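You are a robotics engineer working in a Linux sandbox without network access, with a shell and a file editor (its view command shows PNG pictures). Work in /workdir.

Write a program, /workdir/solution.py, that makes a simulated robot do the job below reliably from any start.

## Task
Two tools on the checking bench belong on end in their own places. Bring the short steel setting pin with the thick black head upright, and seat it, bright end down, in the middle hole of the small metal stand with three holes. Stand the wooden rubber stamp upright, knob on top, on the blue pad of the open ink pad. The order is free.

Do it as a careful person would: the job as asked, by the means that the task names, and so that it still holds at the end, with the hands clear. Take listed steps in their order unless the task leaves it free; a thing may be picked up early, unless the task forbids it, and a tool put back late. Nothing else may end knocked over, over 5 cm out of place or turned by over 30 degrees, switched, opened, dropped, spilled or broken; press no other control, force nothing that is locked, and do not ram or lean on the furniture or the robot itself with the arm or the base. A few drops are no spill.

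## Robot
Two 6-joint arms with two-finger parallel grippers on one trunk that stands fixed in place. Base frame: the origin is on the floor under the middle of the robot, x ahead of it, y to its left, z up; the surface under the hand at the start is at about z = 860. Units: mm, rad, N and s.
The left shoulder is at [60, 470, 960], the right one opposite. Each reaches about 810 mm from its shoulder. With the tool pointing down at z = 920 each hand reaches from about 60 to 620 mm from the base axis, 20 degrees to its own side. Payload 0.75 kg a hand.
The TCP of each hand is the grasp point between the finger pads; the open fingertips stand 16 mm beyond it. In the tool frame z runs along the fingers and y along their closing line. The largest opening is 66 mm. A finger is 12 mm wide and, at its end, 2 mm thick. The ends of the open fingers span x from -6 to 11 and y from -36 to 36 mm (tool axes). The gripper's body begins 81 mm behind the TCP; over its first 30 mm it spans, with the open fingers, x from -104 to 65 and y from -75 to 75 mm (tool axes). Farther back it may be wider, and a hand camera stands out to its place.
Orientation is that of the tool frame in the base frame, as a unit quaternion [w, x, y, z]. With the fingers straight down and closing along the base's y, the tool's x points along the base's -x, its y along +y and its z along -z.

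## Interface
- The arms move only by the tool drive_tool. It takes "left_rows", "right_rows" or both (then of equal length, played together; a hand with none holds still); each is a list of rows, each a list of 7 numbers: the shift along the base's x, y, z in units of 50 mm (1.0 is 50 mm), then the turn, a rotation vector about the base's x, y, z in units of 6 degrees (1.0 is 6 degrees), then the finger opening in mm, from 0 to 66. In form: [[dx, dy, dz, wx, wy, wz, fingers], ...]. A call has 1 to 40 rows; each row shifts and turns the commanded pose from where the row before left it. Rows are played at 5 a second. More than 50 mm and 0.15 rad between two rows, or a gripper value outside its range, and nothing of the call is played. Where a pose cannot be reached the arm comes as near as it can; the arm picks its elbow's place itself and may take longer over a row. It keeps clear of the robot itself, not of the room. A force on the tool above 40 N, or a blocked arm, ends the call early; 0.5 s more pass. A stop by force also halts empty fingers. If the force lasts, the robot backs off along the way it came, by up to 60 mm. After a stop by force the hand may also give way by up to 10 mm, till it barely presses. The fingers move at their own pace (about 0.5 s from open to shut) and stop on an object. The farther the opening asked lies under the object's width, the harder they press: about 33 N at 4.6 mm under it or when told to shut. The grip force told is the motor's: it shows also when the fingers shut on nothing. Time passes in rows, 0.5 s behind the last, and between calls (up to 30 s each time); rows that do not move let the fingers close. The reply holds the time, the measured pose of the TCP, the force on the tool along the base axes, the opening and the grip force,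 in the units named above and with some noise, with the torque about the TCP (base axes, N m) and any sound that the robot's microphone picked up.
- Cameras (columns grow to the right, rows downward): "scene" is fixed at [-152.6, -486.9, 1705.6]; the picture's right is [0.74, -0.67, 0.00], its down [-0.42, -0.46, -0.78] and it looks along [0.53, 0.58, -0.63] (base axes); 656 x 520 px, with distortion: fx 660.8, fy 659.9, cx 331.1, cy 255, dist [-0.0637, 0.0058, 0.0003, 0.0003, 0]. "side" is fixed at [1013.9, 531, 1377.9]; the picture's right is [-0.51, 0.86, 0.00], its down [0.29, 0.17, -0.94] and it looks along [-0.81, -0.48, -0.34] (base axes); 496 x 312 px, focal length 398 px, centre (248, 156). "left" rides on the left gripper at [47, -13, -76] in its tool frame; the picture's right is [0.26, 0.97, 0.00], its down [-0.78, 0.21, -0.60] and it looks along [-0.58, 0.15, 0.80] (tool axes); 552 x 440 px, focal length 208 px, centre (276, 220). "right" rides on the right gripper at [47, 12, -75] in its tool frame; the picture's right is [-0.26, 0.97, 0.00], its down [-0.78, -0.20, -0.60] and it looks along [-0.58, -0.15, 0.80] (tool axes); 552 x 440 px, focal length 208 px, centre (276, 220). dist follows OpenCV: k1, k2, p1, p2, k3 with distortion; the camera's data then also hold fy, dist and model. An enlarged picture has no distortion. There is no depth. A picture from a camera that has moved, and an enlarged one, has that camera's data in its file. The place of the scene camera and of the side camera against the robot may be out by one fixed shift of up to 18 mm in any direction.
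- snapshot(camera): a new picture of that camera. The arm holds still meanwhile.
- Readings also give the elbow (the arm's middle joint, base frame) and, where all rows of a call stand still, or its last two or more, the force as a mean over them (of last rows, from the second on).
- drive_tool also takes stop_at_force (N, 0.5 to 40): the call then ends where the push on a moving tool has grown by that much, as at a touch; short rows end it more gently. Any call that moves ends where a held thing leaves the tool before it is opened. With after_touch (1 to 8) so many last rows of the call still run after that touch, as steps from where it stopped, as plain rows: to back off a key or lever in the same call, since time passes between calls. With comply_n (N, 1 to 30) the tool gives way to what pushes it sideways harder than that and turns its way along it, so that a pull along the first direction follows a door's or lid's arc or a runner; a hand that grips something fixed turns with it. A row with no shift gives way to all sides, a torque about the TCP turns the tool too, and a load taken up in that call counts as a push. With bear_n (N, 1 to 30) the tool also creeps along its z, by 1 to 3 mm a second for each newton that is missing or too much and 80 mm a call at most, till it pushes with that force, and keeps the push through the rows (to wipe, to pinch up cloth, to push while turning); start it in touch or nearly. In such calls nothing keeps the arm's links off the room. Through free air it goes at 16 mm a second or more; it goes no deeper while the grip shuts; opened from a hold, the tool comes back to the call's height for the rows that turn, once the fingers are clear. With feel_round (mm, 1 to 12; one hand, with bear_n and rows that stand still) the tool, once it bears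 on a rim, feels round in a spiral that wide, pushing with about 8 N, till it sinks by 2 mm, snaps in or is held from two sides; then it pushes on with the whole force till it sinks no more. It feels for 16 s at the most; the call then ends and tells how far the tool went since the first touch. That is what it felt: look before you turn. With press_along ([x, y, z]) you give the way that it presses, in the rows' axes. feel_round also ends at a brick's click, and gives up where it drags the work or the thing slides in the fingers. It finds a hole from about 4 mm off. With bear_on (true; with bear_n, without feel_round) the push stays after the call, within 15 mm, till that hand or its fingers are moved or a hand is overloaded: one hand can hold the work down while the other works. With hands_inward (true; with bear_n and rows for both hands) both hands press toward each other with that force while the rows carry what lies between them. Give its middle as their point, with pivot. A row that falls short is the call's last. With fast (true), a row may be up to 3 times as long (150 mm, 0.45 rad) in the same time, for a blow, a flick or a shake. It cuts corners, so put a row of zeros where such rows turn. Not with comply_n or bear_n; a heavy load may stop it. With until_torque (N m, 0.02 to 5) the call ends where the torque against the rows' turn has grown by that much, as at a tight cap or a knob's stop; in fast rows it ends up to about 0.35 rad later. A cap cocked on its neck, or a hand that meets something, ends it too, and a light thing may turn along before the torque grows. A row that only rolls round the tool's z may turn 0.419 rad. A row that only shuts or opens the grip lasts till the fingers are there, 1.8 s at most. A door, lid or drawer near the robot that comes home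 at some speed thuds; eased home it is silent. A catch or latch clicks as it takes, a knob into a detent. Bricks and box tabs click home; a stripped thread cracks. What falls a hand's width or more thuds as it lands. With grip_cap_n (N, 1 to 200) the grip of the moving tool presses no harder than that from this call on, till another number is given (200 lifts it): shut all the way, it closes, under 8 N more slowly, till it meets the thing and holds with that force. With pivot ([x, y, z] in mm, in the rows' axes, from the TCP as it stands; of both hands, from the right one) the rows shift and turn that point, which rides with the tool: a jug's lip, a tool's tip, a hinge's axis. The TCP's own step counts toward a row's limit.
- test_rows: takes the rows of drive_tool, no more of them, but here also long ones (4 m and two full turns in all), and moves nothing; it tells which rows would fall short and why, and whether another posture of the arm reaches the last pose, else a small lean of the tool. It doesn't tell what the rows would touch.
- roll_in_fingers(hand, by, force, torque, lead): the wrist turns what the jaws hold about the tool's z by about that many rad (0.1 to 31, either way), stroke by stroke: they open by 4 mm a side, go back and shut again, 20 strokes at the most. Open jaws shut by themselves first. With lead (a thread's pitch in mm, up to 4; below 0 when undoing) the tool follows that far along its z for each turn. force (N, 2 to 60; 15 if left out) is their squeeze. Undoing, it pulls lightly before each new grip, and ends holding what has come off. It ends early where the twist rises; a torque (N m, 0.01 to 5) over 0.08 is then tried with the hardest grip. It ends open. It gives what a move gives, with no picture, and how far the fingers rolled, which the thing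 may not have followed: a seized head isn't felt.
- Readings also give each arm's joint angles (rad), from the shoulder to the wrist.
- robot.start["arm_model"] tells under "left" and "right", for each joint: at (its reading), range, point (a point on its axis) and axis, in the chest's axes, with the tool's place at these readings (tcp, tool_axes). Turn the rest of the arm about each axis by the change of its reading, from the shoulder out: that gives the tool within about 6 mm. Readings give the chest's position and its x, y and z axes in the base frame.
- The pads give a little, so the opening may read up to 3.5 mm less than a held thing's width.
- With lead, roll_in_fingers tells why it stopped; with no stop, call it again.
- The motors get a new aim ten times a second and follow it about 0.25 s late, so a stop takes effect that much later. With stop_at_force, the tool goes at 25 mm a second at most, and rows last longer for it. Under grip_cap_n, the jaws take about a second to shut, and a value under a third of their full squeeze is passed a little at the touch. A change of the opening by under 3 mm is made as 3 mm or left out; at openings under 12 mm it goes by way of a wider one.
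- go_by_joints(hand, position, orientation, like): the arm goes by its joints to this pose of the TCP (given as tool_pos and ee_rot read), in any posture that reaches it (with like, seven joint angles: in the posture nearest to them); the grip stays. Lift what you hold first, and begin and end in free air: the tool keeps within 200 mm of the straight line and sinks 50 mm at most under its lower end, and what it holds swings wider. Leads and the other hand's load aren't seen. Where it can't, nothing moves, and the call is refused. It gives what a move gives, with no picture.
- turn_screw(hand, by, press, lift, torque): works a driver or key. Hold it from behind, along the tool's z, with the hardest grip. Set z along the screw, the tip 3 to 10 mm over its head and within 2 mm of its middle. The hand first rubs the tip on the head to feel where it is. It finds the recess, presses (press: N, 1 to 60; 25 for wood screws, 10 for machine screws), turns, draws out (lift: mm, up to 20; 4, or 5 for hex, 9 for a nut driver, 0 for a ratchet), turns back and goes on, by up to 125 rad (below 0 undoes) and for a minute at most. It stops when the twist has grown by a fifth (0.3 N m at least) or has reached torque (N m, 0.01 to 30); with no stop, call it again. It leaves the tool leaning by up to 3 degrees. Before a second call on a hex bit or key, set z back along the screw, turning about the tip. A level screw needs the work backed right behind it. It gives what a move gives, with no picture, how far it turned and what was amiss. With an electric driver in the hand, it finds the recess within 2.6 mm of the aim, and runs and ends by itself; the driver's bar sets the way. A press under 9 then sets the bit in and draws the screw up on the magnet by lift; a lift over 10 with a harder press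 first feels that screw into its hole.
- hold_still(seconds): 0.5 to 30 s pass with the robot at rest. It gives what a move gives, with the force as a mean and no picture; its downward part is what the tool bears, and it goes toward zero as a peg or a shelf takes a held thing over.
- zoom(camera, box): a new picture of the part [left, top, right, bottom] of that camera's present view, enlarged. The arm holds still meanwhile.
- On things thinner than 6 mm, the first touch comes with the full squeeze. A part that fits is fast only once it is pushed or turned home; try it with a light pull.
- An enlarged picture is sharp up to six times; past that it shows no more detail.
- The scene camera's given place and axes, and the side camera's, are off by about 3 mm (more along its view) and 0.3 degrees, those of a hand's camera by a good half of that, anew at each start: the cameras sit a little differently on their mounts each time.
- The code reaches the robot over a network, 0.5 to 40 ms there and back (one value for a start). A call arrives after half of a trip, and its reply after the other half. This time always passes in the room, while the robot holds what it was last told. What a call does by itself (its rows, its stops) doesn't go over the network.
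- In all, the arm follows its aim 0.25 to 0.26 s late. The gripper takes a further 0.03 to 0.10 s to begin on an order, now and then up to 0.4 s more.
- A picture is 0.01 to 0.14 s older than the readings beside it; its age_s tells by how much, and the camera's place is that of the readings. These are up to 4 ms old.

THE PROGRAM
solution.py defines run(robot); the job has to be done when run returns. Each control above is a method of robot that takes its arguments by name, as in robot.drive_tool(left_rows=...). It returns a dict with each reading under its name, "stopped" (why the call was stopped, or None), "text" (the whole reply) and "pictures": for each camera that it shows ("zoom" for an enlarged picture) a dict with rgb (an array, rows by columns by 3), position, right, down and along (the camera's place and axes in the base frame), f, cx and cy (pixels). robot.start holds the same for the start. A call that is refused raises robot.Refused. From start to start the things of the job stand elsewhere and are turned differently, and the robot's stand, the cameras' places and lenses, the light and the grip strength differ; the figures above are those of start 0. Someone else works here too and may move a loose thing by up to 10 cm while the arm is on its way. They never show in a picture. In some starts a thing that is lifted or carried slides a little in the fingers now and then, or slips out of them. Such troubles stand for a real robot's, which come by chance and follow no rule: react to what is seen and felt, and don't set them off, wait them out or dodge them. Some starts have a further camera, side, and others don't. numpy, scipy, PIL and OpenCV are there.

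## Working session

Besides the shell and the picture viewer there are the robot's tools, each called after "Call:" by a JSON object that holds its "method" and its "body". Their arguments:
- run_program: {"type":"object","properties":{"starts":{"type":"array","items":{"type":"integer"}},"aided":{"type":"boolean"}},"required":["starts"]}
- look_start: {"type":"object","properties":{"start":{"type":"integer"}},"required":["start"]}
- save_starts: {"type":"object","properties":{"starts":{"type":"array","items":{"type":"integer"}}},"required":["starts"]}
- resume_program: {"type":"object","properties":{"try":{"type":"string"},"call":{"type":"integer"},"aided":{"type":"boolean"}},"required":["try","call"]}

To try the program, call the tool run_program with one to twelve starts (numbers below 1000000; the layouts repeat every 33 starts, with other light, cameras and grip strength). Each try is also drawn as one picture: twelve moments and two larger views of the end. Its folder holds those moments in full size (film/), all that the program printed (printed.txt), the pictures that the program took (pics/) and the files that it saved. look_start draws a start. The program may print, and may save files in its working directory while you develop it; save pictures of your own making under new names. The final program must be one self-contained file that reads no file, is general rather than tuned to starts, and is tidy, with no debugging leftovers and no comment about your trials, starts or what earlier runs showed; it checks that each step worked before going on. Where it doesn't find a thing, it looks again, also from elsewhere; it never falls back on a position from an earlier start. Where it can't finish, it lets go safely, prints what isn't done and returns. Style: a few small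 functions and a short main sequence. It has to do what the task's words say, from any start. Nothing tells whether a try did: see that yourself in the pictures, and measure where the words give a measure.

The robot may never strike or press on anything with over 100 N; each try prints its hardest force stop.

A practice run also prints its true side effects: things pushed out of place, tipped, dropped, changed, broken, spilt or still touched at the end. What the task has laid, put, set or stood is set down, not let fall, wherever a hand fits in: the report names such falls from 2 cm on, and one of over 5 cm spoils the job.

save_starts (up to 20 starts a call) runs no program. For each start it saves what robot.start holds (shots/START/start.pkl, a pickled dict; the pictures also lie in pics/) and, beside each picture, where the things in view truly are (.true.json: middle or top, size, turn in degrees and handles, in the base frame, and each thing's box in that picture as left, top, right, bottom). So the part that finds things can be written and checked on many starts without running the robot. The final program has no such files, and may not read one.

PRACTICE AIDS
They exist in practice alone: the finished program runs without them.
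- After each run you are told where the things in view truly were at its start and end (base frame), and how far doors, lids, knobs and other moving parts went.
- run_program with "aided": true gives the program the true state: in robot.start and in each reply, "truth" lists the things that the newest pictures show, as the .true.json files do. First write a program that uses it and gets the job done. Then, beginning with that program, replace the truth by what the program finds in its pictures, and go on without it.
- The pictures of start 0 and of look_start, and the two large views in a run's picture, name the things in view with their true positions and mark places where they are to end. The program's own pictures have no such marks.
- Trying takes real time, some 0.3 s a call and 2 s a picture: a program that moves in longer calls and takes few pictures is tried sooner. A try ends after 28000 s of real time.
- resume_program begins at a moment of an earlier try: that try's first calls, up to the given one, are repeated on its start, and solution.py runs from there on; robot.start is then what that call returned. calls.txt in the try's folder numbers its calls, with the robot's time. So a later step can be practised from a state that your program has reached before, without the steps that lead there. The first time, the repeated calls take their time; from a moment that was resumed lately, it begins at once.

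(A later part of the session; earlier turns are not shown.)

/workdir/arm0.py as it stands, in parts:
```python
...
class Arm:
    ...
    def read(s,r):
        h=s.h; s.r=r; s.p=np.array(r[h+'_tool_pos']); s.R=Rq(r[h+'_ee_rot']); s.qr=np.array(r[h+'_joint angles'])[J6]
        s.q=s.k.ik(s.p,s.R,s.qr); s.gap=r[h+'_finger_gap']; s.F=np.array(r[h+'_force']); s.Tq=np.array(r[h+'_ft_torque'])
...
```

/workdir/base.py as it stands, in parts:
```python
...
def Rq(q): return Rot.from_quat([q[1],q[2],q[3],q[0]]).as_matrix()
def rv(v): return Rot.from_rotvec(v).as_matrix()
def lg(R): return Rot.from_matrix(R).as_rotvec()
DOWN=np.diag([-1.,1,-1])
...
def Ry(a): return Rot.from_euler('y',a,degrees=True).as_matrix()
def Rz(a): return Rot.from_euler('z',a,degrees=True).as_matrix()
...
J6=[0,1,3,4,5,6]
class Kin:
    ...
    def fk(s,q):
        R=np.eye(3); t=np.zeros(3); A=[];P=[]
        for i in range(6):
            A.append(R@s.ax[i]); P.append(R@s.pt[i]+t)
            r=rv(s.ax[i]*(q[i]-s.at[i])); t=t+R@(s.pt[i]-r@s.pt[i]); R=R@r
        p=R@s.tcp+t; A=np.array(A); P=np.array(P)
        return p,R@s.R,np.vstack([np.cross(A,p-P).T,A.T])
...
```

```bash
cd /workdir; D=$(ls -d runs/* | tail -1); cat $D/printed.txt | cut -c1-230; ls $D/pics/*.png
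```

```text
  settle 0 err [-4.3 -2.6 -1.5] rot [-0.57  0.34  0.23] d [ -2.94   8.53 -17.87   4.89  -1.3    0.04] lag [ 2.94 -8.53 17.87 -4.89  1.3  -0.04] tau [-0.53  1.24  5.14 -0.15  3.46 -0.03]
  settle 1 err [-1.2  3.2 -0.3] rot [ 0.46  0.34 -0.23] d [ -3.    -3.26   3.81 -10.21  -0.88  -4.9 ] lag [ 7.   -5.27 15.19 -7.49  3.14  4.72] tau [ 0.12  1.1   5.3  -0.02  3.66 -0.03]
  settle 2 err [ 2.9 -2.  -0.5] rot [-1.03 -0.92  0.69] d [-3.36 -2.53  1.89 24.44  3.52  3.56] lag [10.36 22.53  1.11 -6.44 -0.06 14.18] tau [ 0.38 -0.61 -4.22  0.24 -2.61  0.04]
  settle 3 err [-0.5  0.6 -1.6] rot [ 0.23  0.34 -0.92] d [  1.29  -2.63  -1.53  -6.88   1.57 -13.27] lag [  9.07  25.16   2.65 -11.12  -5.11   4.53] tau [ 0.23 -0.55 -4.76 -0.   -3.51 -0.07]
  settle 4 err [ 0.5 -2.  -0.5] rot [-1.15 -0.57  0.8 ] d [-5.7  -0.   -1.87 22.61 -1.34  3.64] lag [ 3.52 25.17 17.07 -4.61 -3.76 14.36] tau [-0.3   2.87  1.77  0.01 -0.13  0.03]
  settle 5 err [-2.1  2.5 -0.3] rot [ 0.11  0.34 -0.23] d [-5.1  -1.75  1.58 -5.2  -3.58 -8.04] lag [  9.1   26.92  17.29 -12.8    2.17  -1.18] tau [ 0.54  2.86  1.73  0.11 -0.   -0.06]
  settle 0 err [ -1.3  -0.9 -12.5] rot [-1.63  0.77 -0.15] d [ -4.56 -28.38  -5.1    4.76  -9.77  -5.27] lag [ 4.56 28.38  5.1  -4.76  9.77  5.27] tau [ 2.43  2.32 -2.13 -0.5  -1.96  0.05]
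  settle 1 err [-0.5 -1.1 -1.9] rot [-0.4   0.1  -0.23] d [-1.36 -3.62 -1.95 -1.47 -6.09  0.59] lag [  5.92  32.    20.95 -15.9   15.85  17.41] tau [ 0.57  3.94  3.    0.91 -0.7  -0.  ]
  settle 2 err [0.2 0.8 0.6] rot [-0.02 -0.1   0.26] d [-0.04  0.49  0.6   3.5   2.48  0.62] lag [ 5.96 31.51 20.35 -9.44 13.38 12.65] tau [ 0.13  3.64  2.76  0.98 -0.51  0.07]
  settle 3 err [ 0.8 -1.   1.5] rot [ 0.23 -0.26 -0.4 ] d [ 1.26  1.41  1.17  1.32 -4.78 -5.5 ] lag [  4.7   17.28  13.97 -16.76   9.05  14.35] tau [ 0.23  1.11  0.4   0.   -0.63 -0.1 ]
  settle 4 err [-0.8 -0.3 -1.2] rot [-0.2   0.25 -0.11] d [-1.64 -1.21 -0.21 -7.43 -2.37  5.63] lag [-1.   -5.3   7.77 -9.66 11.42 12.37] tau [-0.47 -1.75 -1.31 -0.51  0.66 -0.06]
  settle 5 err [0.9 2.2 1.4] rot [ 0.28 -0.57  0.43] d [ -1.01  -1.5    0.62  19.27   2.93 -15.73] lag [ 5.01 16.54  8.35 -1.27  8.49 -2.27] tau [ 1.47  1.02 -0.86 -0.15 -0.95  0.04]
  settle 0 err [-10.1   6.9 -12. ] rot [  7.01  -5.45 -34.48] d [ -272.01   109.95  -279.73 -2276.4    691.31  1722.96] lag [  272.01  -109.95   279.73  2276.4   -691.31 -1722.96] tau [ 0.54  4.35  3.92  0.04 -1.46  0.04]
  settle 1 err [ -3.7 -50.1   7.6] rot [ -3.9   -0.71 -35.43] d [ -126.38   204.56  -191.33   790.4   -395.32 -1222.76] lag [ 398.9  -314.5   470.63 1486.07 1086.62 -500.17] tau [-5.89  5.01  4.27  1.82 -0.82  2.49]
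STOP stopped in row 26 (right hand): the force on the tool passed its limit at 40 N (the readings are from after the stop); the commanded pose is now the measured one t: 35.9
left_tool_pos: [300.1, 470.1, 1157.5]
left_ee_rot: [-0.004, 0.001, 1.0, 0.0]
left_force: [0.1, -0.5, 1.0]
left_ft_torque: [0.02, -0.03, -0.03]
left_finger_gap: 65.9
left_finger_force: 0.2
left_joint angles: [-0.002, -0.337, 0.0, 1.587, 0.0, 1.901, -0.003]
left_elbow: [17.0, 469.9, 1263.1]
right_tool_pos: [409.0, -93.2, 986.1]
right_ee_rot: [0.114, -0.076, 0.628, 0.766]
right_force: [8.6, 5.0, -5.9]
right_ft_torque: [0.29, -0.02, 0.06]
right_finger_gap: 65.9
right_finger_force: 0.0
right_joint angles: [0.485, 0.546, 0.0, 1.946, -1.038, -1.438, 1.862]
right_elbow: [242.9, -374.2, 1185.0]
right joints allow a turn about the tool's z of: [1.047, -4.887]
chest position: [0.1, 0.0, 960.0]
chest axes: [[1.0, 0.0, 0.0], [0.0, 1.0, 0.0], [0.0, 0.0, 1.0]]
stops so far: 1, the hardest at 40 N
stopped in row 26 (right hand): the force on the tool passed its limit at 40 N (the readings are from after the stop); the commanded pose is now the measured one
  settle 2 err [-21.  126.8  18.1] rot [60.61 63.32 -7.62] d [ -135.27  -477.89    64.86 -1165.1    703.38  -212.07] lag [ 534.16  163.39  405.78 1147.1   383.24  230.07] tau [-1.44  2.96 -0.49  0.8   1.77  0.  ]
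  settle 3 err [   5.  -117.3  -16.3] rot [-6.2   1.8  -7.37] d [276.72  74.   -99.41 129.89  78.36  41.74] lag [ 257.44   89.39  102.41 1017.21  -83.36  188.33] tau [-0.78  1.9  -1.26  0.24  1.26  0.09]
  settle 4 err [ 19.3 238.4   0.8] rot [ 58.06  12.51 -18.43] d [ -451.51  -556.97   259.51 -1819.22   196.1    769.18] lag [ 447.51  548.97 -157.1  1801.22 -279.47 -787.18] tau [ 0.84 -3.48  0.6  -0.48 -1.22 -0.09]
  settle 5 err [ -11.1 -118.8  136.7] rot [ -1.62 -39.7  -27.39] d [  41.19  582.71 -358.67 -244.93 -649.14  318.75] lag [  406.32   -33.73   201.57  2046.15   369.67 -1105.93] tau [ 0.42  0.98 -2.25  0.1   0.4   0.02]
STOP stopped in row 3 (right hand): the arm was blocked; the commanded pose is now the measured one t: 55.9
left_tool_pos: [299.9, 470.1, 1157.4]
left_ee_rot: [-0.004, 0.001, 1.0, 0.0]
left_force: [0.0, -0.1, 1.1]
left_ft_torque: [0.0, 0.0, -0.05]
left_finger_gap: 65.9
left_finger_force: 0.0
left_joint angles: [-0.002, -0.337, 0.0, 1.587, 0.0, 1.901, -0.003]
left_elbow: [17.0, 469.9, 1263.1]
right_tool_pos: [425.6, -311.6, 1085.9]
right_ee_rot: [0.546, -0.324, 0.772, 0.015]
right_force: [1.4, 0.1, 2.0]
right_ft_torque: [-0.13, 0.31, 0.05]
right_finger_gap: 65.9
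right_finger_force: 0.2
right_joint angles: [0.396, -0.428, 0.0, 2.307, -2.897, -0.112, 2.517]
right_elbow: [-5.1, -497.0, 1258.0]
right hand out of reach, approached as far as the arm can: row 2 (row 2: joint 4 at its end (1 is at the shoulder); short by 16.0 mm and 0.035 rad)
right joints allow a turn about the tool's z of: [0.698, -5.585]
chest position: [0.1, 0.0, 960.0]
chest axes: [[1.0, 0.0, 0.0], [0.0, 1.0, 0.0], [0.0, 0.0, 1.0]]
stops so far: 2, the hardest at 40 N
stopped in row 3 (right hand): the arm was blocked; the commanded pose is now the measured one
  settle 0 err [  5.6 -91.6 117.9] rot [ 49.22 -46.59 -39.3 ] d [  211.5    723.79  -826.12  -246.47 -1254.76  -337.46] lag [-211.5  -723.79  826.12  246.47 1254.76  337.46] tau [-0.14 -0.29 -0.83 -0.01  0.14 -0.01]
  settle 1 err [-31.5 -75.  114.3] rot [ 25.89 -23.4  -25.31] d [ 168.98  622.69 -470.87 -120.83 -441.79 -243.42] lag [ -380.48 -1346.48  1297.     367.3   1696.56   580.88] tau [-1.4   1.27  4.91  1.16 -2.3   1.2 ]
  settle 2 err [-39.1 -71.5 101. ] rot [ 23.54 -20.24 -23.87] d [ 152.72  600.17 -471.62 -119.66 -397.51 -232.9 ] lag [ -533.2  -1934.66  1744.39   439.6   2082.54   766.24] tau [-1.47 -0.5   1.03  1.19 -0.57  1.05]
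  settle 3 err [-53.4 -74.9  83.7] rot [ 20.82 -16.87 -23.04] d [ 143.76  600.31 -506.17 -116.91 -357.28 -226.1 ] lag [ -677.03 -2080.14  1331.81  -490.77  1908.99   -24.92] tau [-1.82 -0.18 -1.8   1.25  1.38  0.99]
  settle 4 err [ -72.6 -106.1   35.6] rot [ 13.44 -13.44  -8.23] d [ 204.48  598.93 -633.15 -117.09 -347.99  105.34] lag [ -881.51 -2632.7   1871.3    145.55  2209.7    -76.82] tau [-1.09 -0.19 -3.62  1.69  1.93  0.99]
  settle 5 err [ -91.2 -137.9   25.7] rot [ 10.57 -12.84  -0.16] d [ 281.13  667.27 -716.85 -117.   -319.28  323.19] lag [ 1979.39 -3331.42  1415.46   262.57  1664.93  2741.2 ] tau [-0.92 -0.44 -4.5   1.7   2.94  0.88]
  settle 0 err [  41.4 -127.   178. ] rot [-23.26 -90.46  64.77] d [  869.77   183.46  -369.63  3745.81   321.87 -2044.09] lag [ -869.77  -183.46   369.63 -3745.81  -321.87  2044.09] tau [ 2.09 -1.71  1.73 -1.55 -1.17 -0.38]
  settle 1 err [  41.7 -123.6  177.9] rot [-22.44 -90.36  63.86] d [  853.75   184.66  -376.2   3723.06   310.55 -2044.56] lag [-1723.52  -368.12   745.83 -1185.68  -632.42  4088.65] tau [-2.09  1.24 -1.59  0.79  1.08 -0.36]
  settle 2 err [  38.5 -123.8  170.2] rot [-21.83 -89.14  63.75] d [  854.33   191.09  -401.97  3723.62   305.4  -2045.26] lag [-2577.85  -559.21  1147.8   1373.88  -937.82  -149.28] tau [-1.76  3.63 -0.7   0.56  2.52 -0.24]
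  settle 3 err [  38.1 -124.1  169.3] rot [-21.94 -89.07  64.16] d [  857.7    190.3   -401.52  3731.87   308.5  -2045.35] lag [ 2847.71  -749.5   1549.71  5680.35 -1181.66 -1083.7 ] tau [-1.09  3.61  0.13  0.1   2.28 -0.3 ]
  settle 4 err [330.4  37.3 186.9] rot [-42.94 -53.14  45.3 ] d [ 317.35 -864.   1566.37  -73.72  337.47 1620.47] lag [ -321.46   114.52   -17.07 -3085.75   291.83  1538.87] tau [-3.67 -2.45 -1.   -0.63  0.55 -0.04]
  settle 5 err [210.2 -39.1 -10.9] rot [-51.99  14.9   91.39] d [ 307.78 -743.16 1178.49 -133.7  -518.11 2323.13] lag [ -629.25   857.67 -1195.56   151.7    513.11 -2341.13] tau [-1.44  3.53  6.81  0.28  6.    0.01]
STOP stopped in row 24 (right hand): the force on the tool passed its limit at 40 N (the readings are from after the stop); the commanded pose is now the measured one t: 114.7
left_tool_pos: [299.8, 470.0, 1157.6]
left_ee_rot: [-0.004, 0.001, 1.0, 0.0]
left_force: [0.3, 0.8, -0.4]
left_ft_torque: [-0.01, -0.02, 0.0]
left_finger_gap: 65.9
left_finger_force: 0.0
left_joint angles: [-0.002, -0.337, 0.0, 1.587, 0.0, 1.901, -0.003]
left_elbow: [17.0, 469.9, 1263.1]
right_tool_pos: [543.1, -344.5, 925.7]
right_ee_rot: [-0.093, 0.851, 0.497, 0.14]
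right_force: [-14.1, -2.1, -2.8]
right_ft_torque: [0.13, -0.29, -0.09]
right_finger_gap: 65.9
right_finger_force: 0.1
right_joint angles: [0.145, 0.412, 0.0, 1.489, 0.318, 1.066, 2.098]
right_elbow: [233.1, -445.0, 1211.1]
right joints allow a turn about the tool's z of: [0.873, -5.061]
chest position: [0.1, 0.0, 960.0]
chest axes: [[1.0, -0.0001, 0.0], [0.0001, 1.0, 0.0], [0.0, 0.0, 1.0]]
stops so far: 3, the hardest at 40 N
stopped in row 24 (right hand): the force on the tool passed its limit at 40 N (the readings are from after the stop); the commanded pose is now the measured one
STOP stopped in row 14 (right hand): the force on the tool passed its limit at 40 N (the readings are from after the stop); the commanded pose is now the measured one t: 118.8
left_tool_pos: [299.7, 470.2, 1157.6]
left_ee_rot: [-0.004, 0.001, 1.0, 0.0]
left_force: [0.4, -0.8, 0.5]
left_ft_torque: [0.0, 0.01, -0.03]
left_finger_gap: 65.9
left_finger_force: 0.0
left_joint angles: [-0.002, -0.337, 0.0, 1.587, 0.0, 1.901, -0.003]
left_elbow: [17.0, 469.9, 1263.1]
right_tool_pos: [602.8, -299.3, 944.7]
right_ee_rot: [0.026, 0.794, 0.587, 0.153]
right_force: [9.9, 3.9, 9.9]
right_ft_torque: [-0.14, -0.17, -0.15]
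right_finger_gap: 64.8
right_finger_force: 0.1
right_joint angles: [0.284, 0.569, 0.0, 1.155, 0.063, 1.11, 2.133]
right_elbow: [263.1, -409.9, 1181.0]
right joints allow a turn about the tool's z of: [0.873, -5.061]
chest position: [-0.2, 0.0, 960.0]
chest axes: [[1.0, 0.0001, 0.0004], [-0.0001, 1.0, 0.0], [-0.0004, 0.0, 1.0]]
stops so far: 4, the hardest at 40 N
stopped in row 14 (right hand): the force on the tool passed its limit at 40 N (the readings are from after the stop); the commanded pose is now the measured one
STOP stopped in row 3 (right hand): the force on the tool passed its limit at 40 N (the readings are from after the stop); the commanded pose is now the measured one t: 119.9
left_tool_pos: [299.7, 470.1, 1157.6]
left_ee_rot: [-0.004, 0.001, 1.0, 0.0]
left_force: [0.3, 0.5, -0.7]
left_ft_torque: [0.02, 0.02, 0.02]
left_finger_gap: 65.9
left_finger_force: 0.1
left_joint angles: [-0.002, -0.337, 0.0, 1.587, 0.0, 1.901, -0.003]
left_elbow: [17.0, 469.9, 1263.1]
right_tool_pos: [602.2, -299.3, 945.2]
right_ee_rot: [0.031, 0.794, 0.592, 0.136]
right_force: [6.9, 2.8, 8.0]
right_ft_torque: [-0.18, -0.08, -0.13]
right_finger_gap: 64.8
right_finger_force: 0.0
right_joint angles: [0.293, 0.59, 0.0, 1.112, 0.038, 1.164, 2.142]
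right_elbow: [267.0, -406.7, 1176.2]
right joints allow a turn about the tool's z of: [0.873, -5.061]
chest position: [-0.3, 0.0, 960.0]
chest axes: [[1.0, 0.0, 0.0004], [0.0, 1.0, 0.0], [-0.0004, 0.0, 1.0]]
stops so far: 5, the hardest at 40 N
stopped in row 3 (right hand): the force on the tool passed its limit at 40 N (the readings are from after the stop); the commanded pose is now the measured one
  settle 0 err [ 180.2  -230.3    -1.08] rot [-22.49   9.1   69.23] d [ 698.92 -114.7   255.14 -541.5  -110.04 2189.47] lag [ -698.92   131.9   -214.74   526.74    59.38 -2158.33] tau [ 0.21 -4.68 -4.55  0.01 -1.89  0.07]
  settle 1 err [ -46.6  -128.8    29.02] rot [ 21.04 -17.27  27.53] d [  304.08   637.07  -979.27 -1735.13   998.69  2117.31] lag [-1002.93  -505.15   764.09  -879.53  1045.46 -1134.35] tau [-0.83  0.81 -3.91  0.02 -0.85 -0.05]
  settle 2 err [-105.4  -104.2    12.92] rot [ 18.87 -14.24  37.16] d [  150.22   676.84 -1050.81 -1178.87  1001.41  1601.76] lag [-1153.16 -1181.99  1814.9   1196.87 -1006.41 -2736.11] tau [ 0.24  1.09 -3.06  0.09 -1.12  0.05]
  settle 3 err [-104.7  -105.4    12.02] rot [ 18.78 -14.17  36.51] d [  149.34   676.12 -1052.28 -1035.56  1006.15  1449.86] lag [-1302.37 -1221.2   1579.89 -1255.31  2074.26 -1777.58] tau [ 0.35  1.2  -2.78  0.07 -0.81  0.04]
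  settle 4 err [-254.    -67.    -96.58] rot [-12.82  22.32  81.41] d [-206.96  314.36 -769.95 -656.7   301.58 1520.92] lag [-1095.43 -1131.26  1533.08   873.19    32.15 -3606.98] tau [-0.63 -0.14  3.73 -0.56  2.07 -0.09]
STOP stopped in row 5 (right hand): the force on the tool passed its limit at 40 N (the readings are from after the stop); the commanded pose is now the measured one t: 134.1
left_tool_pos: [299.8, 470.1, 1157.6]
left_ee_rot: [-0.004, 0.001, 1.0, 0.0]
left_force: [-0.4, 0.8, 0.7]
left_ft_torque: [0.0, 0.03, -0.01]
left_finger_gap: 65.9
left_finger_force: 0.0
left_joint angles: [-0.002, -0.337, 0.0, 1.587, 0.0, 1.901, -0.003]
left_elbow: [17.0, 469.9, 1263.1]
right_tool_pos: [189.7, -132.2, 857.2]
right_ee_rot: [-0.101, 0.798, 0.594, -0.016]
right_force: [1.1, 7.3, 5.6]
right_ft_torque: [-0.2, -0.19, -0.21]
right_finger_gap: 65.3
right_finger_force: 0.1
right_joint angles: [1.098, 0.192, 0.0, 2.065, 0.264, 0.84, 2.786]
right_elbow: [112.8, -367.0, 1242.9]
right joints allow a turn about the tool's z of: [0.175, -5.76]
chest position: [-0.0, 0.0, 960.0]
chest axes: [[1.0, 0.0001, 0.0002], [-0.0001, 1.0, 0.0], [-0.0002, 0.0, 1.0]]
stops so far: 6, the hardest at 40 N
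stopped in row 5 (right hand): the force on the tool passed its limit at 40 N (the readings are from after the stop); the commanded pose is now the measured one
  settle 5 err [-232.3   -63.2   -89.08] rot [-6.99 27.62 74.64] d [-104.71  281.93 -698.14 -768.18  213.01 1546.91] lag [  108.69 -1055.21  1508.01  1857.31  -186.11   706.79] tau [ 0.37 -2.64 -3.97  0.61 -1.32  0.21]
  settle 0 err [-273.8  -143.4   158.72] rot [  53.55 -108.04   90.11] d [  425.06   342.91 -1262.46  3926.01 -1142.46 -1434.59] lag [ -358.81  -969.47  2086.31 -2035.97   614.18  1186.18] tau [ 1.48 -2.35  0.84 -0.95  1.31  0.02]
  settle 1 err [-561.8    33.5   251.42] rot [-93.25 -58.84 103.58] d [-1416.52   218.53   118.11   733.16  -756.9   1711.76] lag [1057.58 -271.96  116.34 2311.49  755.23  851.11] tau [-3.6  -0.81  2.84  1.38  3.09  0.02]
  settle 2 err [-315.5  -311.     49.32] rot [-113.11   34.52  133.2 ] d [-1032.45   923.43 -1270.16    15.76  -722.08  2034.85] lag [ 2090.03 -1195.39  1273.16   -33.76  1477.31  4230.33] tau [ 1.24  0.26 -3.1  -0.28 -1.48  0.  ]
  settle 3 err [-315.6  -311.4    49.02] rot [-113.11   34.52  133.2 ] d [-1033.85   923.71 -1271.69    14.69  -721.54  2033.29] lag [ 3123.81 -2007.92  2319.89  3016.08  1058.46  1181.67] tau [ 1.11  0.25 -2.84 -0.33 -1.39 -0.01]
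  settle 4 err [-315.9  -311.7    48.82] rot [-112.99   34.53  133.3 ] d [-1034.77   924.74 -1272.22    12.65  -721.24  2033.15] lag [-2124.76 -1786.46  1273.49 -3624.53   419.14  1575.57] tau [ 0.5   0.19 -1.13 -0.45 -1.27 -0.  ]
  settle 5 err [-196.1  -137.2     0.22] rot [141.28  -6.88 -77.3 ] d [ -653.44    63.55 -1120.96  1118.3   -631.   -4599.41] lag [  657.44 -1738.03  2168.27  1534.48   936.   -1694.7 ] tau [-0.73 -1.87  1.33  1.01  1.6  -0.06]
  settle 0 err [ 128.2  -391.2   348.24] rot [ -4.58 -33.28  75.63] d [ 1220.52   116.06   796.64 -1447.42  -727.8   2655.1 ] lag [ -579.5   -815.42  -656.42 -2234.87   654.06  1015.97] tau [ 4.12  1.76  4.17 -0.43  5.68 -0.04]
  settle 1 err [-358.7  -449.9   150.74] rot [-25.11  85.14  92.59] d [  447.76  1220.63 -1140.44  -150.97 -1235.47  2500.27] lag [-1027.26 -2036.05   484.03   168.97  1889.53 -2518.26] tau [ 0.83  0.54 -2.58 -0.71 -1.88  0.  ]
  settle 2 err [-359.2  -449.9   150.84] rot [-25.23  85.46  92.5 ] d [  442.97  1219.99 -1142.52  -151.43 -1238.23  2495.73] lag [ 1669.85 -3193.69  1626.58   934.4   1587.34 -2692.39] tau [ 0.77  0.48 -2.55 -0.75 -1.6  -0.01]
  settle 3 err [-371.   -465.6   154.84] rot [-25.62  85.26  90.69] d [  503.24  1300.2  -1170.09   -87.14 -1262.01  2554.08] lag [ 2634.12 -2773.5   1839.64  1021.05  1525.4  -2104.54] tau [ 0.83  0.5  -2.51  0.06 -1.53 -0.03]
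  settle 4 err [-366.2  -456.4   149.34] rot [-26.33  82.62  92.25] d [  458.6   1288.43 -1160.59  -136.33 -1235.97  2513.71] lag [ 2677.4  -3181.91  1617.02  1155.57  1561.8  -1476.33] tau [-0.79 -0.54  3.05  0.19  1.34  0.  ]
  settle 5 err [-371.7  -467.    154.34] rot [-27.64  83.08  93.27] d [  476.15  1338.83 -1172.33   -82.26 -1259.73  2582.16] lag [ 2661.15 -2823.92  1851.36  1237.36  1548.69  -916.66] tau [ 0.77  0.49 -2.5  -0.03 -1.37 -0.03]
  settle 0 err [-372.5 -458.8  157.8] rot [-28.09  80.44  94.95] d [  431.53  1352.06 -1172.57  -130.32 -1249.77  2552.03] lag [ 2696.75 -3173.3   1609.06  1362.89  1536.71  -326.39] tau [-0.73 -0.52  2.95  0.09  1.13 -0.01]
  settle 1 err [-379.9 -475.2  164.4] rot [-30.    81.26  96.47] d [  466.39  1423.82 -1189.79   -43.88 -1278.52  2664.81] lag [ 2670.88 -2873.87  1860.39  1406.36  1561.53   150.52] tau [ 0.85  0.5  -2.43 -0.4  -1.39  0.01]
  settle 2 err [-371.6 -461.1  155.4] rot [-29.92  78.17  98.41] d [  415.6   1385.65 -1179.19  -118.92 -1234.41  2601.37] lag [ 2720.99 -3135.12  1598.41  1524.35  1492.85   522.14] tau [-0.86 -0.52  3.16  0.45  1.47  0.05]
  settle 3 err [-385.4 -489.6  168.3] rot [-31.11  81.71  98.28] d [  521.49  1481.75 -1203.85    40.28 -1280.82  2793.31] lag [ 2615.74 -2969.97  1885.03  1483.69  1607.68   330.32] tau [ 0.89  0.47 -2.22 -0.08 -1.28 -0.02]
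  settle 4 err [-120.9 -190.9  106.1] rot [23.38 49.75 27.56] d [  583.15   481.48  -428.21 -1077.11  -626.04  1326.62] lag [ 2554.64 -2134.84   823.03 -5224.06   837.83  8080.39] tau [ 1.33  0.38  3.98 -0.94  2.65 -0.28]
  settle 5 err [ -81.4 -242.9    7.2] rot [-4.64 68.57 27.79] d [ 539.44   57.19 -141.34 -663.21 -843.38 1324.33] lag [ -545.83 -2192.03   963.94 -2464.6   1824.75  1801.11] tau [-0.51  0.07 -4.94  0.09 -3.17 -0.46]
t: 212.9
left_tool_pos: [299.7, 470.1, 1157.6]
left_ee_rot: [-0.004, 0.001, 1.0, 0.0]
left_force: [-0.6, 0.1, 0.1]
left_mean force: [-0.14, 0.08, 0.02]
left_ft_torque: [0.03, 0.04, 0.01]
left_finger_gap: 65.9
left_finger_force: 0.1
left_joint angles: [-0.002, -0.337, 0.0, 1.587, 0.0, 1.901, -0.003]
left_elbow: [17.0, 469.9, 1263.1]
right_tool_pos: [324.5, -130.7, 956.5]
right_ee_rot: [-0.423, 0.706, 0.519, -0.23]
right_force: [-14.5, -9.9, 0.6]
right_mean force: [-15.6, -9.99, -0.38]
right_ft_torque: [-0.09, -0.29, -0.17]
right_finger_gap: 0.0
right_finger_force: 22.1
right_joint angles: [0.571, 0.595, 0.0, 1.358, 0.822, 1.791, 2.37]
right_elbow: [243.0, -352.9, 1174.9]
right joints allow a turn about the tool's z of: [0.698, -5.411]
chest position: [0.1, 0.0, 960.0]
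chest axes: [[1.0, 0.0, 0.0], [0.0, 1.0, 0.0], [0.0, 0.0, 1.0]]
stops so far: 6, the hardest at 40 N
[{'name': 'setting pin', 'centre': [484.0, -69.0, 871.0], 'size': [22.0, 22.0, 81.0], 'yaw': -89.0, 'tilt': 90, 'foot_top_z': [858.0, 884.0]}]
[{'name': 'setting pin', 'centre': [484.0, -69.0, 871.0], 'size': [22.0, 22.0, 81.0], 'yaw': -89.0, 'tilt': 90, 'foot_top_z': [858.0, 884.0]}] [ 489.   -35.1 1198.5] 0.0
  settle 0 err [ 58.1 184.2 209.3] rot [105.73  70.67 -89.05] d [  238.86  -653.45  1890.39 -1813.07  -699.92 -1076.91] lag [ -238.86   653.45 -1890.39  1813.07   699.92  1076.91] tau [ 0.42 -0.29  0.35  0.05  0.96  0.04]
  settle 1 err [-30.8  94.3 159.5] rot [118.76  44.05 -53.2 ] d [   70.37   210.26   298.24 -1153.05   368.33 -1084.87] lag [ -309.65  2843.34  -816.    -248.44 -3321.91  -890.67] tau [-0.05  0.3  -4.28 -0.75 -2.04 -0.56]
  settle 2 err [-30.9 103.2 186.6] rot [115.17  41.74 -58.99] d [   34.67   158.44   497.01 -1149.75   118.44 -1093.88] lag [ -343.77  -166.5  -1313.34 -1973.09 -1560.53  4253.85] tau [-2.1   1.43  5.16 -0.75  2.73 -0.61]
  settle 3 err [ 78.2  22.1 199. ] rot [ 74.41 100.68 -34.  ] d [  699.73  -683.21  1748.59 -2575.27 -1100.55    88.51] lag [ 2098.03  1318.39 -2843.38  -548.31  -460.04 -2117.74] tau [ 3.22 -0.14  1.34 -0.03  3.99 -0.01]
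  settle 4 err [-165.6 -290.4  -45.4] rot [-118.66 -105.     57.73] d [ 1914.36  -366.96  -266.65  3960.45 -1092.25  1056.1 ] lag [1223.23 -482.76  701.91 -800.94 1097.17 3109.45] tau [ 0.88 -0.81  1.48 -0.28  0.71  0.01]
  settle 5 err [ 69.6 123.7 228. ] rot [-73.34 -94.63   9.51] d [ 233.74 -422.74  535.35 1833.46 -620.63  395.84] lag [-237.8   442.73  166.16  506.57 1042.47 2728.41] tau [-0.08 -5.03 -0.67  0.09  3.08  0.06]
[{'name': 'setting pin', 'centre': [484.0, -69.0, 871.0], 'size': [22.0, 22.0, 81.0], 'yaw': -89.0, 'tilt': 90, 'foot_top_z': [858.0, 884.0]}] [ 321.9 -136.  1032.8] 0.0 [0.51 0.37 2.27 2.15 1.71 0.95]
  settle 0 err [-108.1   84.    64.8] rot [ -99.29 -130.68   34.01] d [ 396.84 -290.69 -105.09 2644.28 -961.33 1068.17] lag [-634.31  775.24  135.44  405.29 1429.24 2156.88] tau [-1.93  5.25  0.37  0.92 -3.37  0.03]
  settle 1 err [-346.5  -26.3  230.3] rot [ -38.45 -163.65    6.71] d [  152.18   333.16  -373.83  2776.95 -1428.85   755.33] lag [-785.95  442.07  508.96  346.25 1501.23 2368.6 ] tau [-1.99  3.5   0.05  0.65 -2.36  0.02]
  settle 2 err [-433.8  177.8   75.6] rot [ -23.09 -168.86   41.41] d [ -409.75  -371.43    47.3   2737.57 -1070.24   898.45] lag [-375.99  363.41  461.35  385.81 1070.95 2225.49] tau [ 1.72 -2.95  0.71 -1.21  2.5  -0.01]
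STOP stopped in row 18 (right hand): the force on the tool passed its limit at 40 N (the readings are from after the stop); the commanded pose is now the measured one t: 263.1
left_tool_pos: [299.7, 470.1, 1157.7]
left_ee_rot: [-0.004, 0.001, 1.0, 0.0]
left_force: [-0.2, -0.4, 0.4]
left_ft_torque: [0.0, 0.03, -0.01]
left_finger_gap: 65.9
left_finger_force: 0.0
left_joint angles: [-0.002, -0.337, 0.0, 1.587, 0.0, 1.901, -0.003]
left_elbow: [17.0, 469.9, 1263.1]
right_tool_pos: [407.1, -153.9, 988.4]
right_ee_rot: [0.707, -0.557, -0.206, -0.384]
right_force: [1.3, -0.2, 0.3]
right_ft_torque: [-0.22, 0.01, 0.28]
right_finger_gap: 0.0
right_finger_force: 0.1
right_joint angles: [0.379, 0.513, 0.0, 2.124, 2.166, 1.599, 1.15]
right_elbow: [245.1, -396.0, 1192.0]
right joints allow a turn about the tool's z of: [1.92, -4.189]
chest position: [0.1, 0.0, 960.0]
chest axes: [[1.0, 0.0, 0.0], [0.0, 1.0, 0.0], [0.0, 0.0, 1.0]]
stops so far: 7, the hardest at 40 N
stopped in row 18 (right hand): the force on the tool passed its limit at 40 N (the readings are from after the stop); the commanded pose is now the measured one
  settle 3 err [-22.9  66.1  20.4] rot [ -99.2  -116.12   47.14] d [ 524.81 -433.28   37.28 2633.78 -847.89  866.84] lag [ -520.5    796.68   -34.6    489.21  1278.79 -4025.69] tau [-0.2  -0.01 -0.21 -0.08 -0.14  0.06]
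  settle 4 err [-298.3    9.8  178.3] rot [40.29 68.69 67.67] d [  339.14   570.7     23.07 -2620.4   -841.72  2195.35] lag [ -859.1    225.97   -57.99  -539.6   1064.54 -3079.04] tau [-2.21  1.19 -2.55  1.05 -1.79  0.02]
  settle 5 err [-379.7   88.3 -114.9] rot [-11.28  44.93  73.05] d [ -595.79    74.55  -257.7  -2000.47   400.52  2161.1 ] lag [ -263.03   -82.56   199.39 -1123.68    36.9  -2097.76] tau [-0.17 -0.15  3.79 -0.28  1.93  0.02]
STOP stopped in row 14 (right hand): the force on the tool passed its limit at 44 N (the readings are from after the stop); the commanded pose is now the measured one t: 284.7
left_tool_pos: [299.7, 470.1, 1157.7]
left_ee_rot: [-0.004, 0.001, 1.0, 0.0]
left_force: [0.3, 0.1, -1.3]
left_ft_torque: [0.02, 0.04, -0.02]
left_finger_gap: 65.9
left_finger_force: 0.1
left_joint angles: [-0.002, -0.337, 0.0, 1.587, 0.0, 1.901, -0.003]
left_elbow: [17.0, 469.9, 1263.1]
right_tool_pos: [564.9, -249.5, 925.4]
right_ee_rot: [0.448, -0.251, 0.773, -0.372]
right_force: [-3.2, -0.4, 4.2]
right_ft_torque: [0.27, 0.77, 1.09]
right_finger_gap: 0.0
right_finger_force: 0.0
right_joint angles: [0.723, 0.559, 0.0, 1.712, -1.604, 1.009, 1.194]
right_elbow: [216.9, -330.9, 1183.0]
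right joints allow a turn about the tool's z of: [1.745, -4.189]
chest position: [-0.2, -0.1, 960.0]
chest axes: [[1.0, 0.0, 0.0004], [0.0, 1.0, 0.0001], [-0.0004, -0.0001, 1.0]]
stops so far: 8, the hardest at 44 N
stopped in row 14 (right hand): the force on the tool passed its limit at 44 N (the readings are from after the stop); the commanded pose is now the measured one
[{'name': 'setting pin', 'centre': [484.0, -69.0, 871.0], 'size': [22.0, 22.0, 81.0], 'yaw': -89.0, 'tilt': 90, 'foot_top_z': [858.0, 884.0]}] [ 564.9 -249.5  925.4] 0.0 [ 0.72  0.56  1.71 -1.6   1.01  1.19]
runs/006_start0/pics/000_left.png
runs/006_start0/pics/000_right.png
runs/006_start0/pics/000_scene.png
runs/006_start0/pics/000_side.png
runs/006_start0/pics/009_right.png
runs/006_start0/pics/010_zoom.png
runs/006_start0/pics/019_right.png
runs/006_start0/pics/020_zoom.png
runs/006_start0/pics/033_right.png
runs/006_start0/pics/034_zoom.png
runs/006_start0/pics/046_right.png
runs/006_start0/pics/047_zoom.png
runs/006_start0/pics/069_right.png
runs/006_start0/pics/070_zoom.png
runs/006_start0/pics/082_right.png
runs/006_start0/pics/083_zoom.png
runs/006_start0/pics/098_right.png
runs/006_start0/pics/099_zoom.png
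runs/006_start0/pics/118_right.png
runs/006_start0/pics/119_zoom.png
runs/006_start0/pics/121_right.png
runs/006_start0/pics/122_zoom.png
runs/006_start0/pics/127_right.png
runs/006_start0/pics/128_zoom.png
runs/006_start0/pics/143_right.png
runs/006_start0/pics/144_zoom.png
runs/006_start0/pics/154_right.png
runs/006_start0/pics/155_zoom.png
runs/006_start0/pics/156_zoom.png
```

```bash
cd /workdir; python3 - <<'E'
exec(open('base.py').read())
for s in (0,9,12):
  st=pickle.load(open(f'shots/{s}/start.pkl','rb'))
  for h in ('left','right'):
    k=Kin(st,h); p,R,J=k.fk(np.zeros(6))
    # joint points at zero
    Rr=np.eye(3); t=np.zeros(3); P=[]
    for i in range(6):
        P.append(Rr@k.pt[i]+t); r=rv(k.ax[i]*(0-k.at[i])); t=t+Rr@(k.pt[i]-r@k.pt[i]); Rr=Rr@r
    print(s,h,p,R.round(3).tolist(),'\n',np.array(P).tolist().__repr__()[:0],np.round(P,1).tolist(),J[3:].T.round(3).tolist())
L=pickle.load(open('runs/005_start0/log.pkl','rb')); st=pickle.load(open('shots/0/start.pkl','rb')); k=Kin(st,'right')
E=[k.fk(np.array(r['right_joint angles'])[J6])[0]-r['right_tool_pos'] for _,r,_,_ in L]
print(np.mean(E,0),np.std(E,0))
E
```

```text
0 left [ 119.36  470.01 1759.77] [[1.0, 0.001, -0.001], [-0.001, 1.0, -0.0], [0.001, 0.0, 1.0]] 
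  [[60.0, 470.0, 912.0], [60.0, 470.0, 960.0], [119.5, 470.0, 1260.0], [119.4, 470.0, 1459.9], [119.5, 470.0, 1560.0], [119.5, 470.0, 1664.8]] [[0.0, 0.0, -1.0], [-0.0, 1.0, 0.0], [-0.0, 1.0, 0.0], [-0.0, -0.0, -1.0], [-0.0, 1.0, 0.0], [0.0, 0.0, -1.0]]
0 right [ 119.48 -469.97 1759.65] [[1.0, -0.001, -0.001], [0.001, 1.0, -0.0], [0.001, 0.0, 1.0]] 
  [[60.0, -470.0, 911.9], [60.0, -470.0, 960.0], [119.6, -470.0, 1260.0], [119.6, -470.0, 1460.0], [119.6, -470.0, 1559.9], [119.6, -470.0, 1664.6]] [[0.0, 0.0, 1.0], [-0.0, 1.0, 0.0], [-0.0, 1.0, -0.0], [-0.0, -0.0, 1.0], [-0.0, 1.0, 0.0], [-0.0, -0.0, 1.0]]
9 left [ 119.38  469.96 1759.8 ] [[1.0, 0.001, -0.001], [-0.001, 1.0, -0.0], [0.001, 0.0, 1.0]] 
  [[60.0, 470.0, 912.0], [60.0, 470.0, 960.0], [119.5, 470.0, 1260.0], [119.5, 470.0, 1460.0], [119.5, 470.0, 1560.0], [119.4, 470.0, 1664.8]] [[0.0, 0.0, -1.0], [-0.0, 1.0, 0.0], [-0.0, 1.0, 0.0], [-0.0, -0.0, -1.0], [-0.0, 1.0, -0.0], [-0.0, -0.0, -1.0]]
9 right [ 119.53 -469.94 1759.75] [[1.0, -0.001, -0.001], [0.001, 1.0, 0.0], [0.001, -0.0, 1.0]] 
  [[60.0, -470.0, 911.9], [60.0, -470.0, 960.0], [119.5, -470.0, 1260.0], [119.5, -470.0, 1460.0], [119.6, -470.0, 1560.0], [119.7, -470.0, 1664.7]] [[0.0, 0.0, 1.0], [0.0, 1.0, 0.0], [0.0, 1.0, -0.0], [-0.0, 0.0, 1.0], [0.0, 1.0, -0.0], [-0.0, 0.0, 1.0]]
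12 left [ 119.43  470.   1759.92] [[1.0, 0.001, -0.001], [-0.001, 1.0, 0.0], [0.001, -0.0, 1.0]] 
  [[60.0, 470.0, 912.0], [60.0, 470.0, 960.0], [119.5, 470.0, 1260.0], [119.6, 470.0, 1460.0], [119.5, 470.0, 1560.1], [119.6, 470.0, 1664.9]] [[0.0, 0.0, -1.0], [-0.0, 1.0, 0.0], [-0.0, 1.0, -0.0], [0.0, -0.0, -1.0], [-0.0, 1.0, -0.0], [0.0, -0.0, -1.0]]
12 right [ 119.5  -469.97 1759.74] [[1.0, -0.001, -0.001], [0.001, 1.0, -0.0], [0.001, 0.0, 1.0]] 
  [[60.0, -470.0, 911.9], [60.0, -470.0, 960.0], [119.5, -470.0, 1260.0], [119.5, -470.0, 1460.1], [119.5, -470.0, 1560.0], [119.5, -470.0, 1664.7]] [[0.0, 0.0, 1.0], [-0.0, 1.0, 0.0], [-0.0, 1.0, -0.0], [-0.0, -0.0, 1.0], [-0.0, 1.0, 0.0], [-0.0, -0.0, 1.0]]
[-0.05  0.01  0.18] [0.28 0.24 0.37]
```

```bash
cd /workdir; cat >> base.py <<'E'
def ry(a): return rv([0,a,0])
def rz(a): return rv([0,0,a])
UP=np.array([59.5,0,300]); FORE=300.; HAND=199.8
def FK(sh,q):
    A=rz(q[0])@ry(q[1]); B=A@ry(q[2]); R=B@rz(q[3])@ry(q[4])@rz(q[5])
    return sh+A@UP+B[:,2]*FORE+R[:,2]*HAND,R
def IK(sh,p,R):
    w=p-HAND*R[:,2]-sh; D=np.linalg.norm(w); L=np.linalg.norm(UP)
    if D>L+FORE-3: return None
    lean=np.arctan2(np.hypot(w[0],w[1]),w[2]); q0=np.arctan2(w[1],w[0])
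    q1=lean-np.arccos((L*L+D*D-FORE**2)/(2*L*D))-np.arctan2(UP[0],UP[2]); f=lean+np.arccos((FORE**2+D*D-L*L)/(2*FORE*D))
    W=(rz(q0)@ry(f)).T@R
    return np.array([q0,q1,f-q1,np.arctan2(W[1,2],W[0,2]),np.arccos(W[2,2]),np.arctan2(W[2,1],-W[2,0])])
SH={'left':np.array([60,470,960.]),'right':np.array([60,-470,960.])}
E
cat > arm0.py <<'E'
class Arm:
    def __init__(s,robot,h):
        s.robot=robot; s.h=h; s.sh=SH[h]; s.g=66; s.read(robot.start); s.cp,s.cR=s.p,s.R; s.qc=s.q.copy()
    def read(s,r):
        h=s.h; s.r=r; s.p=np.array(r[h+'_tool_pos']); s.R=Rq(r[h+'_ee_rot']); s.qr=np.array(r[h+'_joint angles'])[J6]*([-1,1,1,-1,1,-1] if h=='left' else 1)
        s.q=IK(s.sh,s.p,s.R); s.gap=r[h+'_finger_gap']; s.F=np.array(r[h+'_force']); s.Tq=np.array(r[h+'_ft_torque'])
    def play(s,qs,**kw):
        rows=[]
        for q in qs:
            p,R=FK(s.sh,q); s.qc=q
            rows.append([float(x) for x in (*((p-s.cp)/50),*(np.degrees(lg(R@s.cR.T))/6),s.g)]); s.cp,s.cR=p,R
        for i in range(0,len(rows),40):
            r=s.robot.drive_tool(**{s.h+'_rows':rows[i:i+40]},**kw); s.read(r)
            if r['stopped']: raise RuntimeError(r['stopped'])
        if np.abs(s.q-s.qc).max()>.15: raise RuntimeError(f'off {s.q} {s.qc} {s.qr}')
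        return r
    def joints(s,q,**kw):
        d=q-s.qc; n=int(max(1,np.ceil(np.abs(d).sum()/0.13),np.ceil(np.abs(d[:3]).sum()/.05)))
        return s.play([s.qc+d*t for t in np.arange(1,n+1)/n],**kw)
    def move(s,p,R,**kw): return s.joints(IK(s.sh,np.array(p,float),R),**kw)
    def grip(s,g,**kw):
        s.g=g; return s.play([s.qc]*3,**kw)
E
cat > exp.py <<'E'
def run(robot):
    log=[]
    for h,poses in [('right',[([430,-220,1020],Ry(-60)@DOWN),([450,-70,1000],Ry(-30)@Rz(180)@DOWN)]),('left',[([490,70,1020],DOWN),([380,280,1020],Rz(30)@Ry(-40)@DOWN)])]:
        A=Arm(robot,h)
        for p,R in poses:
            A.move(p,R); q0=A.qc.copy(); step=np.array([3,6,5,6,4,6])/1000
            seq=list(range(1,6))+list(range(4,-6,-1))+list(range(-4,6))
            for k in seq:
                A.joints(q0+step*k); log.append((h,p,A.qc.copy(),A.q.copy(),A.qr.copy(),A.F,A.Tq))
        A.move([300,SH[h][1],1150],DOWN)
    pickle.dump(log,open('log.pkl','wb'))
E
cat base.py arm0.py exp.py > solution.py
```

```text
(no output)
```

Call:
{"method": "run_program", "body": {"starts": [0,2]}}

```text
start 0: the program crashed; ended at 70 s after 56 calls; force stops 0; side effects: none; picture: runs/007_start0/film.png
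truly, at the start (base frame, mm): setting pin middle [484.0, -69.0, 871.0], turned -89.0 degrees; middle pin stand hole top [430.0, -220.0, 872.0], turned -90.0 degrees; rubber stamp middle [492.0, 70.0, 897.0], turned -90.0 degrees; ink pad top [382.0, 286.0, 874.0], turned 51.0 degrees; ink pad middle [354.0, 309.0, 868.0], turned 51.0 degrees; left battery catch middle [650.0, -558.0, 1077.0], turned to 0.0 degrees (shut 0.0, open 50.0); battery pack middle [650.0, -590.0, 1096.0], turned -90.0 degrees; right battery catch middle [650.0, -622.0, 1077.0], turned to 0.0 degrees (shut 0.0, open 50.0); pin stand middle [430.0, -220.0, 879.0], turned -90.0 degrees; scanner switch middle [614.0, -582.0, 905.0], slid to 0.0 (shut 0.0, open 16.0); scanner tool head middle [649.0, -592.0, 965.0], turned -90.0 degrees; left bench drawer middle [398.0, 397.0, 741.0], slid to 0.0 (shut 0.0, open 360.0)
truly, at the end (base frame, mm): setting pin middle [484.0, -69.0, 871.0], turned -89.0 degrees; middle pin stand hole top [430.0, -220.0, 872.0], turned -90.0 degrees; rubber stamp middle [492.0, 70.0, 897.0], turned -90.0 degrees; ink pad top [382.0, 286.0, 874.0], turned 51.0 degrees; ink pad middle [354.0, 309.0, 868.0], turned 51.0 degrees; left battery catch middle [650.0, -558.0, 1077.0], turned to 0.0 degrees (shut 0.0, open 50.0); battery pack middle [650.0, -590.0, 1096.0], turned -90.0 degrees; right battery catch middle [650.0, -622.0, 1077.0], turned to 0.0 degrees (shut 0.0, open 50.0); pin stand middle [430.0, -220.0, 879.0], turned -90.0 degrees; scanner switch middle [614.0, -582.0, 905.0], slid to 0.0 (shut 0.0, open 16.0); scanner tool head middle [649.0, -592.0, 965.0], turned -90.0 degrees; left bench drawer middle [398.0, 397.0, 741.0], slid to 0.0 (shut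 0.0, open 360.0); right bench drawer middle [398.0, -638.0, 741.0], slid to 0.0 (shut 0.0, open 360.0)
truly, parts that move: left battery catch turns from 0 (shut) to 50 (open) degrees: 0 at the start, 0 to 0 on the way, 0 at the end; right battery catch turns from 0 (shut) to 50 (open) degrees: 0 at the start, 0 to 0 on the way, 0 at the end; scanner switch slides from 0 (shut) to 16 (open) mm: 0 at the start, 0 to 0 on the way, 0 at the end; left bench drawer slides from 0 (shut) to 360 (open) mm: 0 at the start, 0 to 0 on the way, 0 at the end; middle bench drawer slides from 0 (shut) to 360 (open) mm: 0 at the start, 0 to 0 on the way, 0 at the end; right bench drawer slides from 0 (shut) to 360 (open) mm: 0 at the start, 0 to 0 on the way, 0 at the end
Traceback (most recent call last):
  File "solution.py", line 76, in run
    A.move(p,R); q0=A.qc.copy(); step=np.array([3,6,5,6,4,6])/1000
    ~~~~~~^^^^^
  File "solution.py", line 68, in move
    def move(s,p,R,**kw): return s.joints(IK(s.sh,np.array(p,float),R),**kw)
                                 ~~~~~~~~^^^^^^^^^^^^^^^^^^^^^^^^^^^^^^^^^^^
  File "solution.py", line 66, in joints
    d=q-s.qc; n=int(max(1,np.ceil(np.abs(d).sum()/0.13),np.ceil(np.abs(d[:3]).sum()/.05)))
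      ~^~~~~
TypeError: unsupported operand type(s) for -: 'NoneType' and 'float'

start 2: the program crashed; ended at 69 s after 56 calls; force stops 0; side effects: none; picture: runs/007_start2/film.png
truly, at the start (base frame, mm): setting pin middle [484.0, -69.0, 871.0], turned -89.0 degrees; middle pin stand hole top [430.0, -220.0, 872.0], turned -90.0 degrees; rubber stamp middle [492.0, 70.0, 897.0], turned -90.0 degrees; ink pad top [434.0, 301.0, 874.0], turned -18.0 degrees; ink pad middle [445.0, 335.0, 868.0], turned -18.0 degrees; left battery catch middle [650.0, -558.0, 1077.0], turned to 0.0 degrees (shut 0.0, open 50.0); battery pack middle [650.0, -590.0, 1096.0], turned -90.0 degrees; right battery catch middle [650.0, -622.0, 1077.0], turned to 0.0 degrees (shut 0.0, open 50.0); pin stand middle [430.0, -220.0, 879.0], turned -90.0 degrees; scanner tool head middle [649.0, -592.0, 965.0], turned -90.0 degrees; left bench drawer middle [398.0, 397.0, 741.0], slid to 0.0 (shut 0.0, open 360.0)
truly, at the end (base frame, mm): setting pin middle [484.0, -69.0, 871.0], turned -89.0 degrees; middle pin stand hole top [430.0, -220.0, 872.0], turned -90.0 degrees; rubber stamp middle [492.0, 70.0, 897.0], turned -90.0 degrees; ink pad top [434.0, 301.0, 874.0], turned -18.0 degrees; ink pad middle [445.0, 335.0, 868.0], turned -18.0 degrees; left battery catch middle [650.0, -558.0, 1077.0], turned to 0.0 degrees (shut 0.0, open 50.0); battery pack middle [650.0, -590.0, 1096.0], turned -90.0 degrees; right battery catch middle [650.0, -622.0, 1077.0], turned to 0.0 degrees (shut 0.0, open 50.0); pin stand middle [430.0, -220.0, 879.0], turned -90.0 degrees; scanner switch middle [614.0, -582.0, 905.0], slid to 0.0 (shut 0.0, open 16.0);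 scanner tool head middle [649.0, -592.0, 965.0], turned -90.0 degrees; left bench drawer middle [398.0, 397.0, 741.0], slid to 0.0 (shut 0.0, open 360.0); right bench drawer middle [398.0, -638.0, 741.0], slid to 0.0 (shut 0.0, open 360.0)
truly, parts that move: left battery catch turns from 0 (shut) to 50 (open) degrees: 0 at the start, 0 to 0 on the way, 0 at the end; right battery catch turns from 0 (shut) to 50 (open) degrees: 0 at the start, 0 to 0 on the way, 0 at the end; left bench drawer slides from 0 (shut) to 360 (open) mm: 0 at the start, 0 to 0 on the way, 0 at the end; right bench drawer slides from 0 (shut) to 360 (open) mm: 0 at the start, 0 to 0 on the way, 0 at the end; scanner switch slides from 0 (shut) to 16 (open) mm: 0 at the start, 0 to 0 on the way, 0 at the end
Traceback (most recent call last):
  File "solution.py", line 76, in run
    A.move(p,R); q0=A.qc.copy(); step=np.array([3,6,5,6,4,6])/1000
    ~~~~~~^^^^^
  File "solution.py", line 68, in move
    def move(s,p,R,**kw): return s.joints(IK(s.sh,np.array(p,float),R),**kw)
                                 ~~~~~~~~^^^^^^^^^^^^^^^^^^^^^^^^^^^^^^^^^^^
  File "solution.py", line 66, in joints
    d=q-s.qc; n=int(max(1,np.ceil(np.abs(d).sum()/0.13),np.ceil(np.abs(d[:3]).sum()/.05)))
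      ~^~~~~
TypeError: unsupported operand type(s) for -: 'NoneType' and 'float'
```

```bash
cd /workdir; sed -i 's/(\[490,70,1020\],DOWN)/([490,70,1000],Rz(-42)@Ry(-25)@Rz(42)@DOWN)/' exp.py; cat base.py arm0.py exp.py > solution.py
```

```text
(no output)
```

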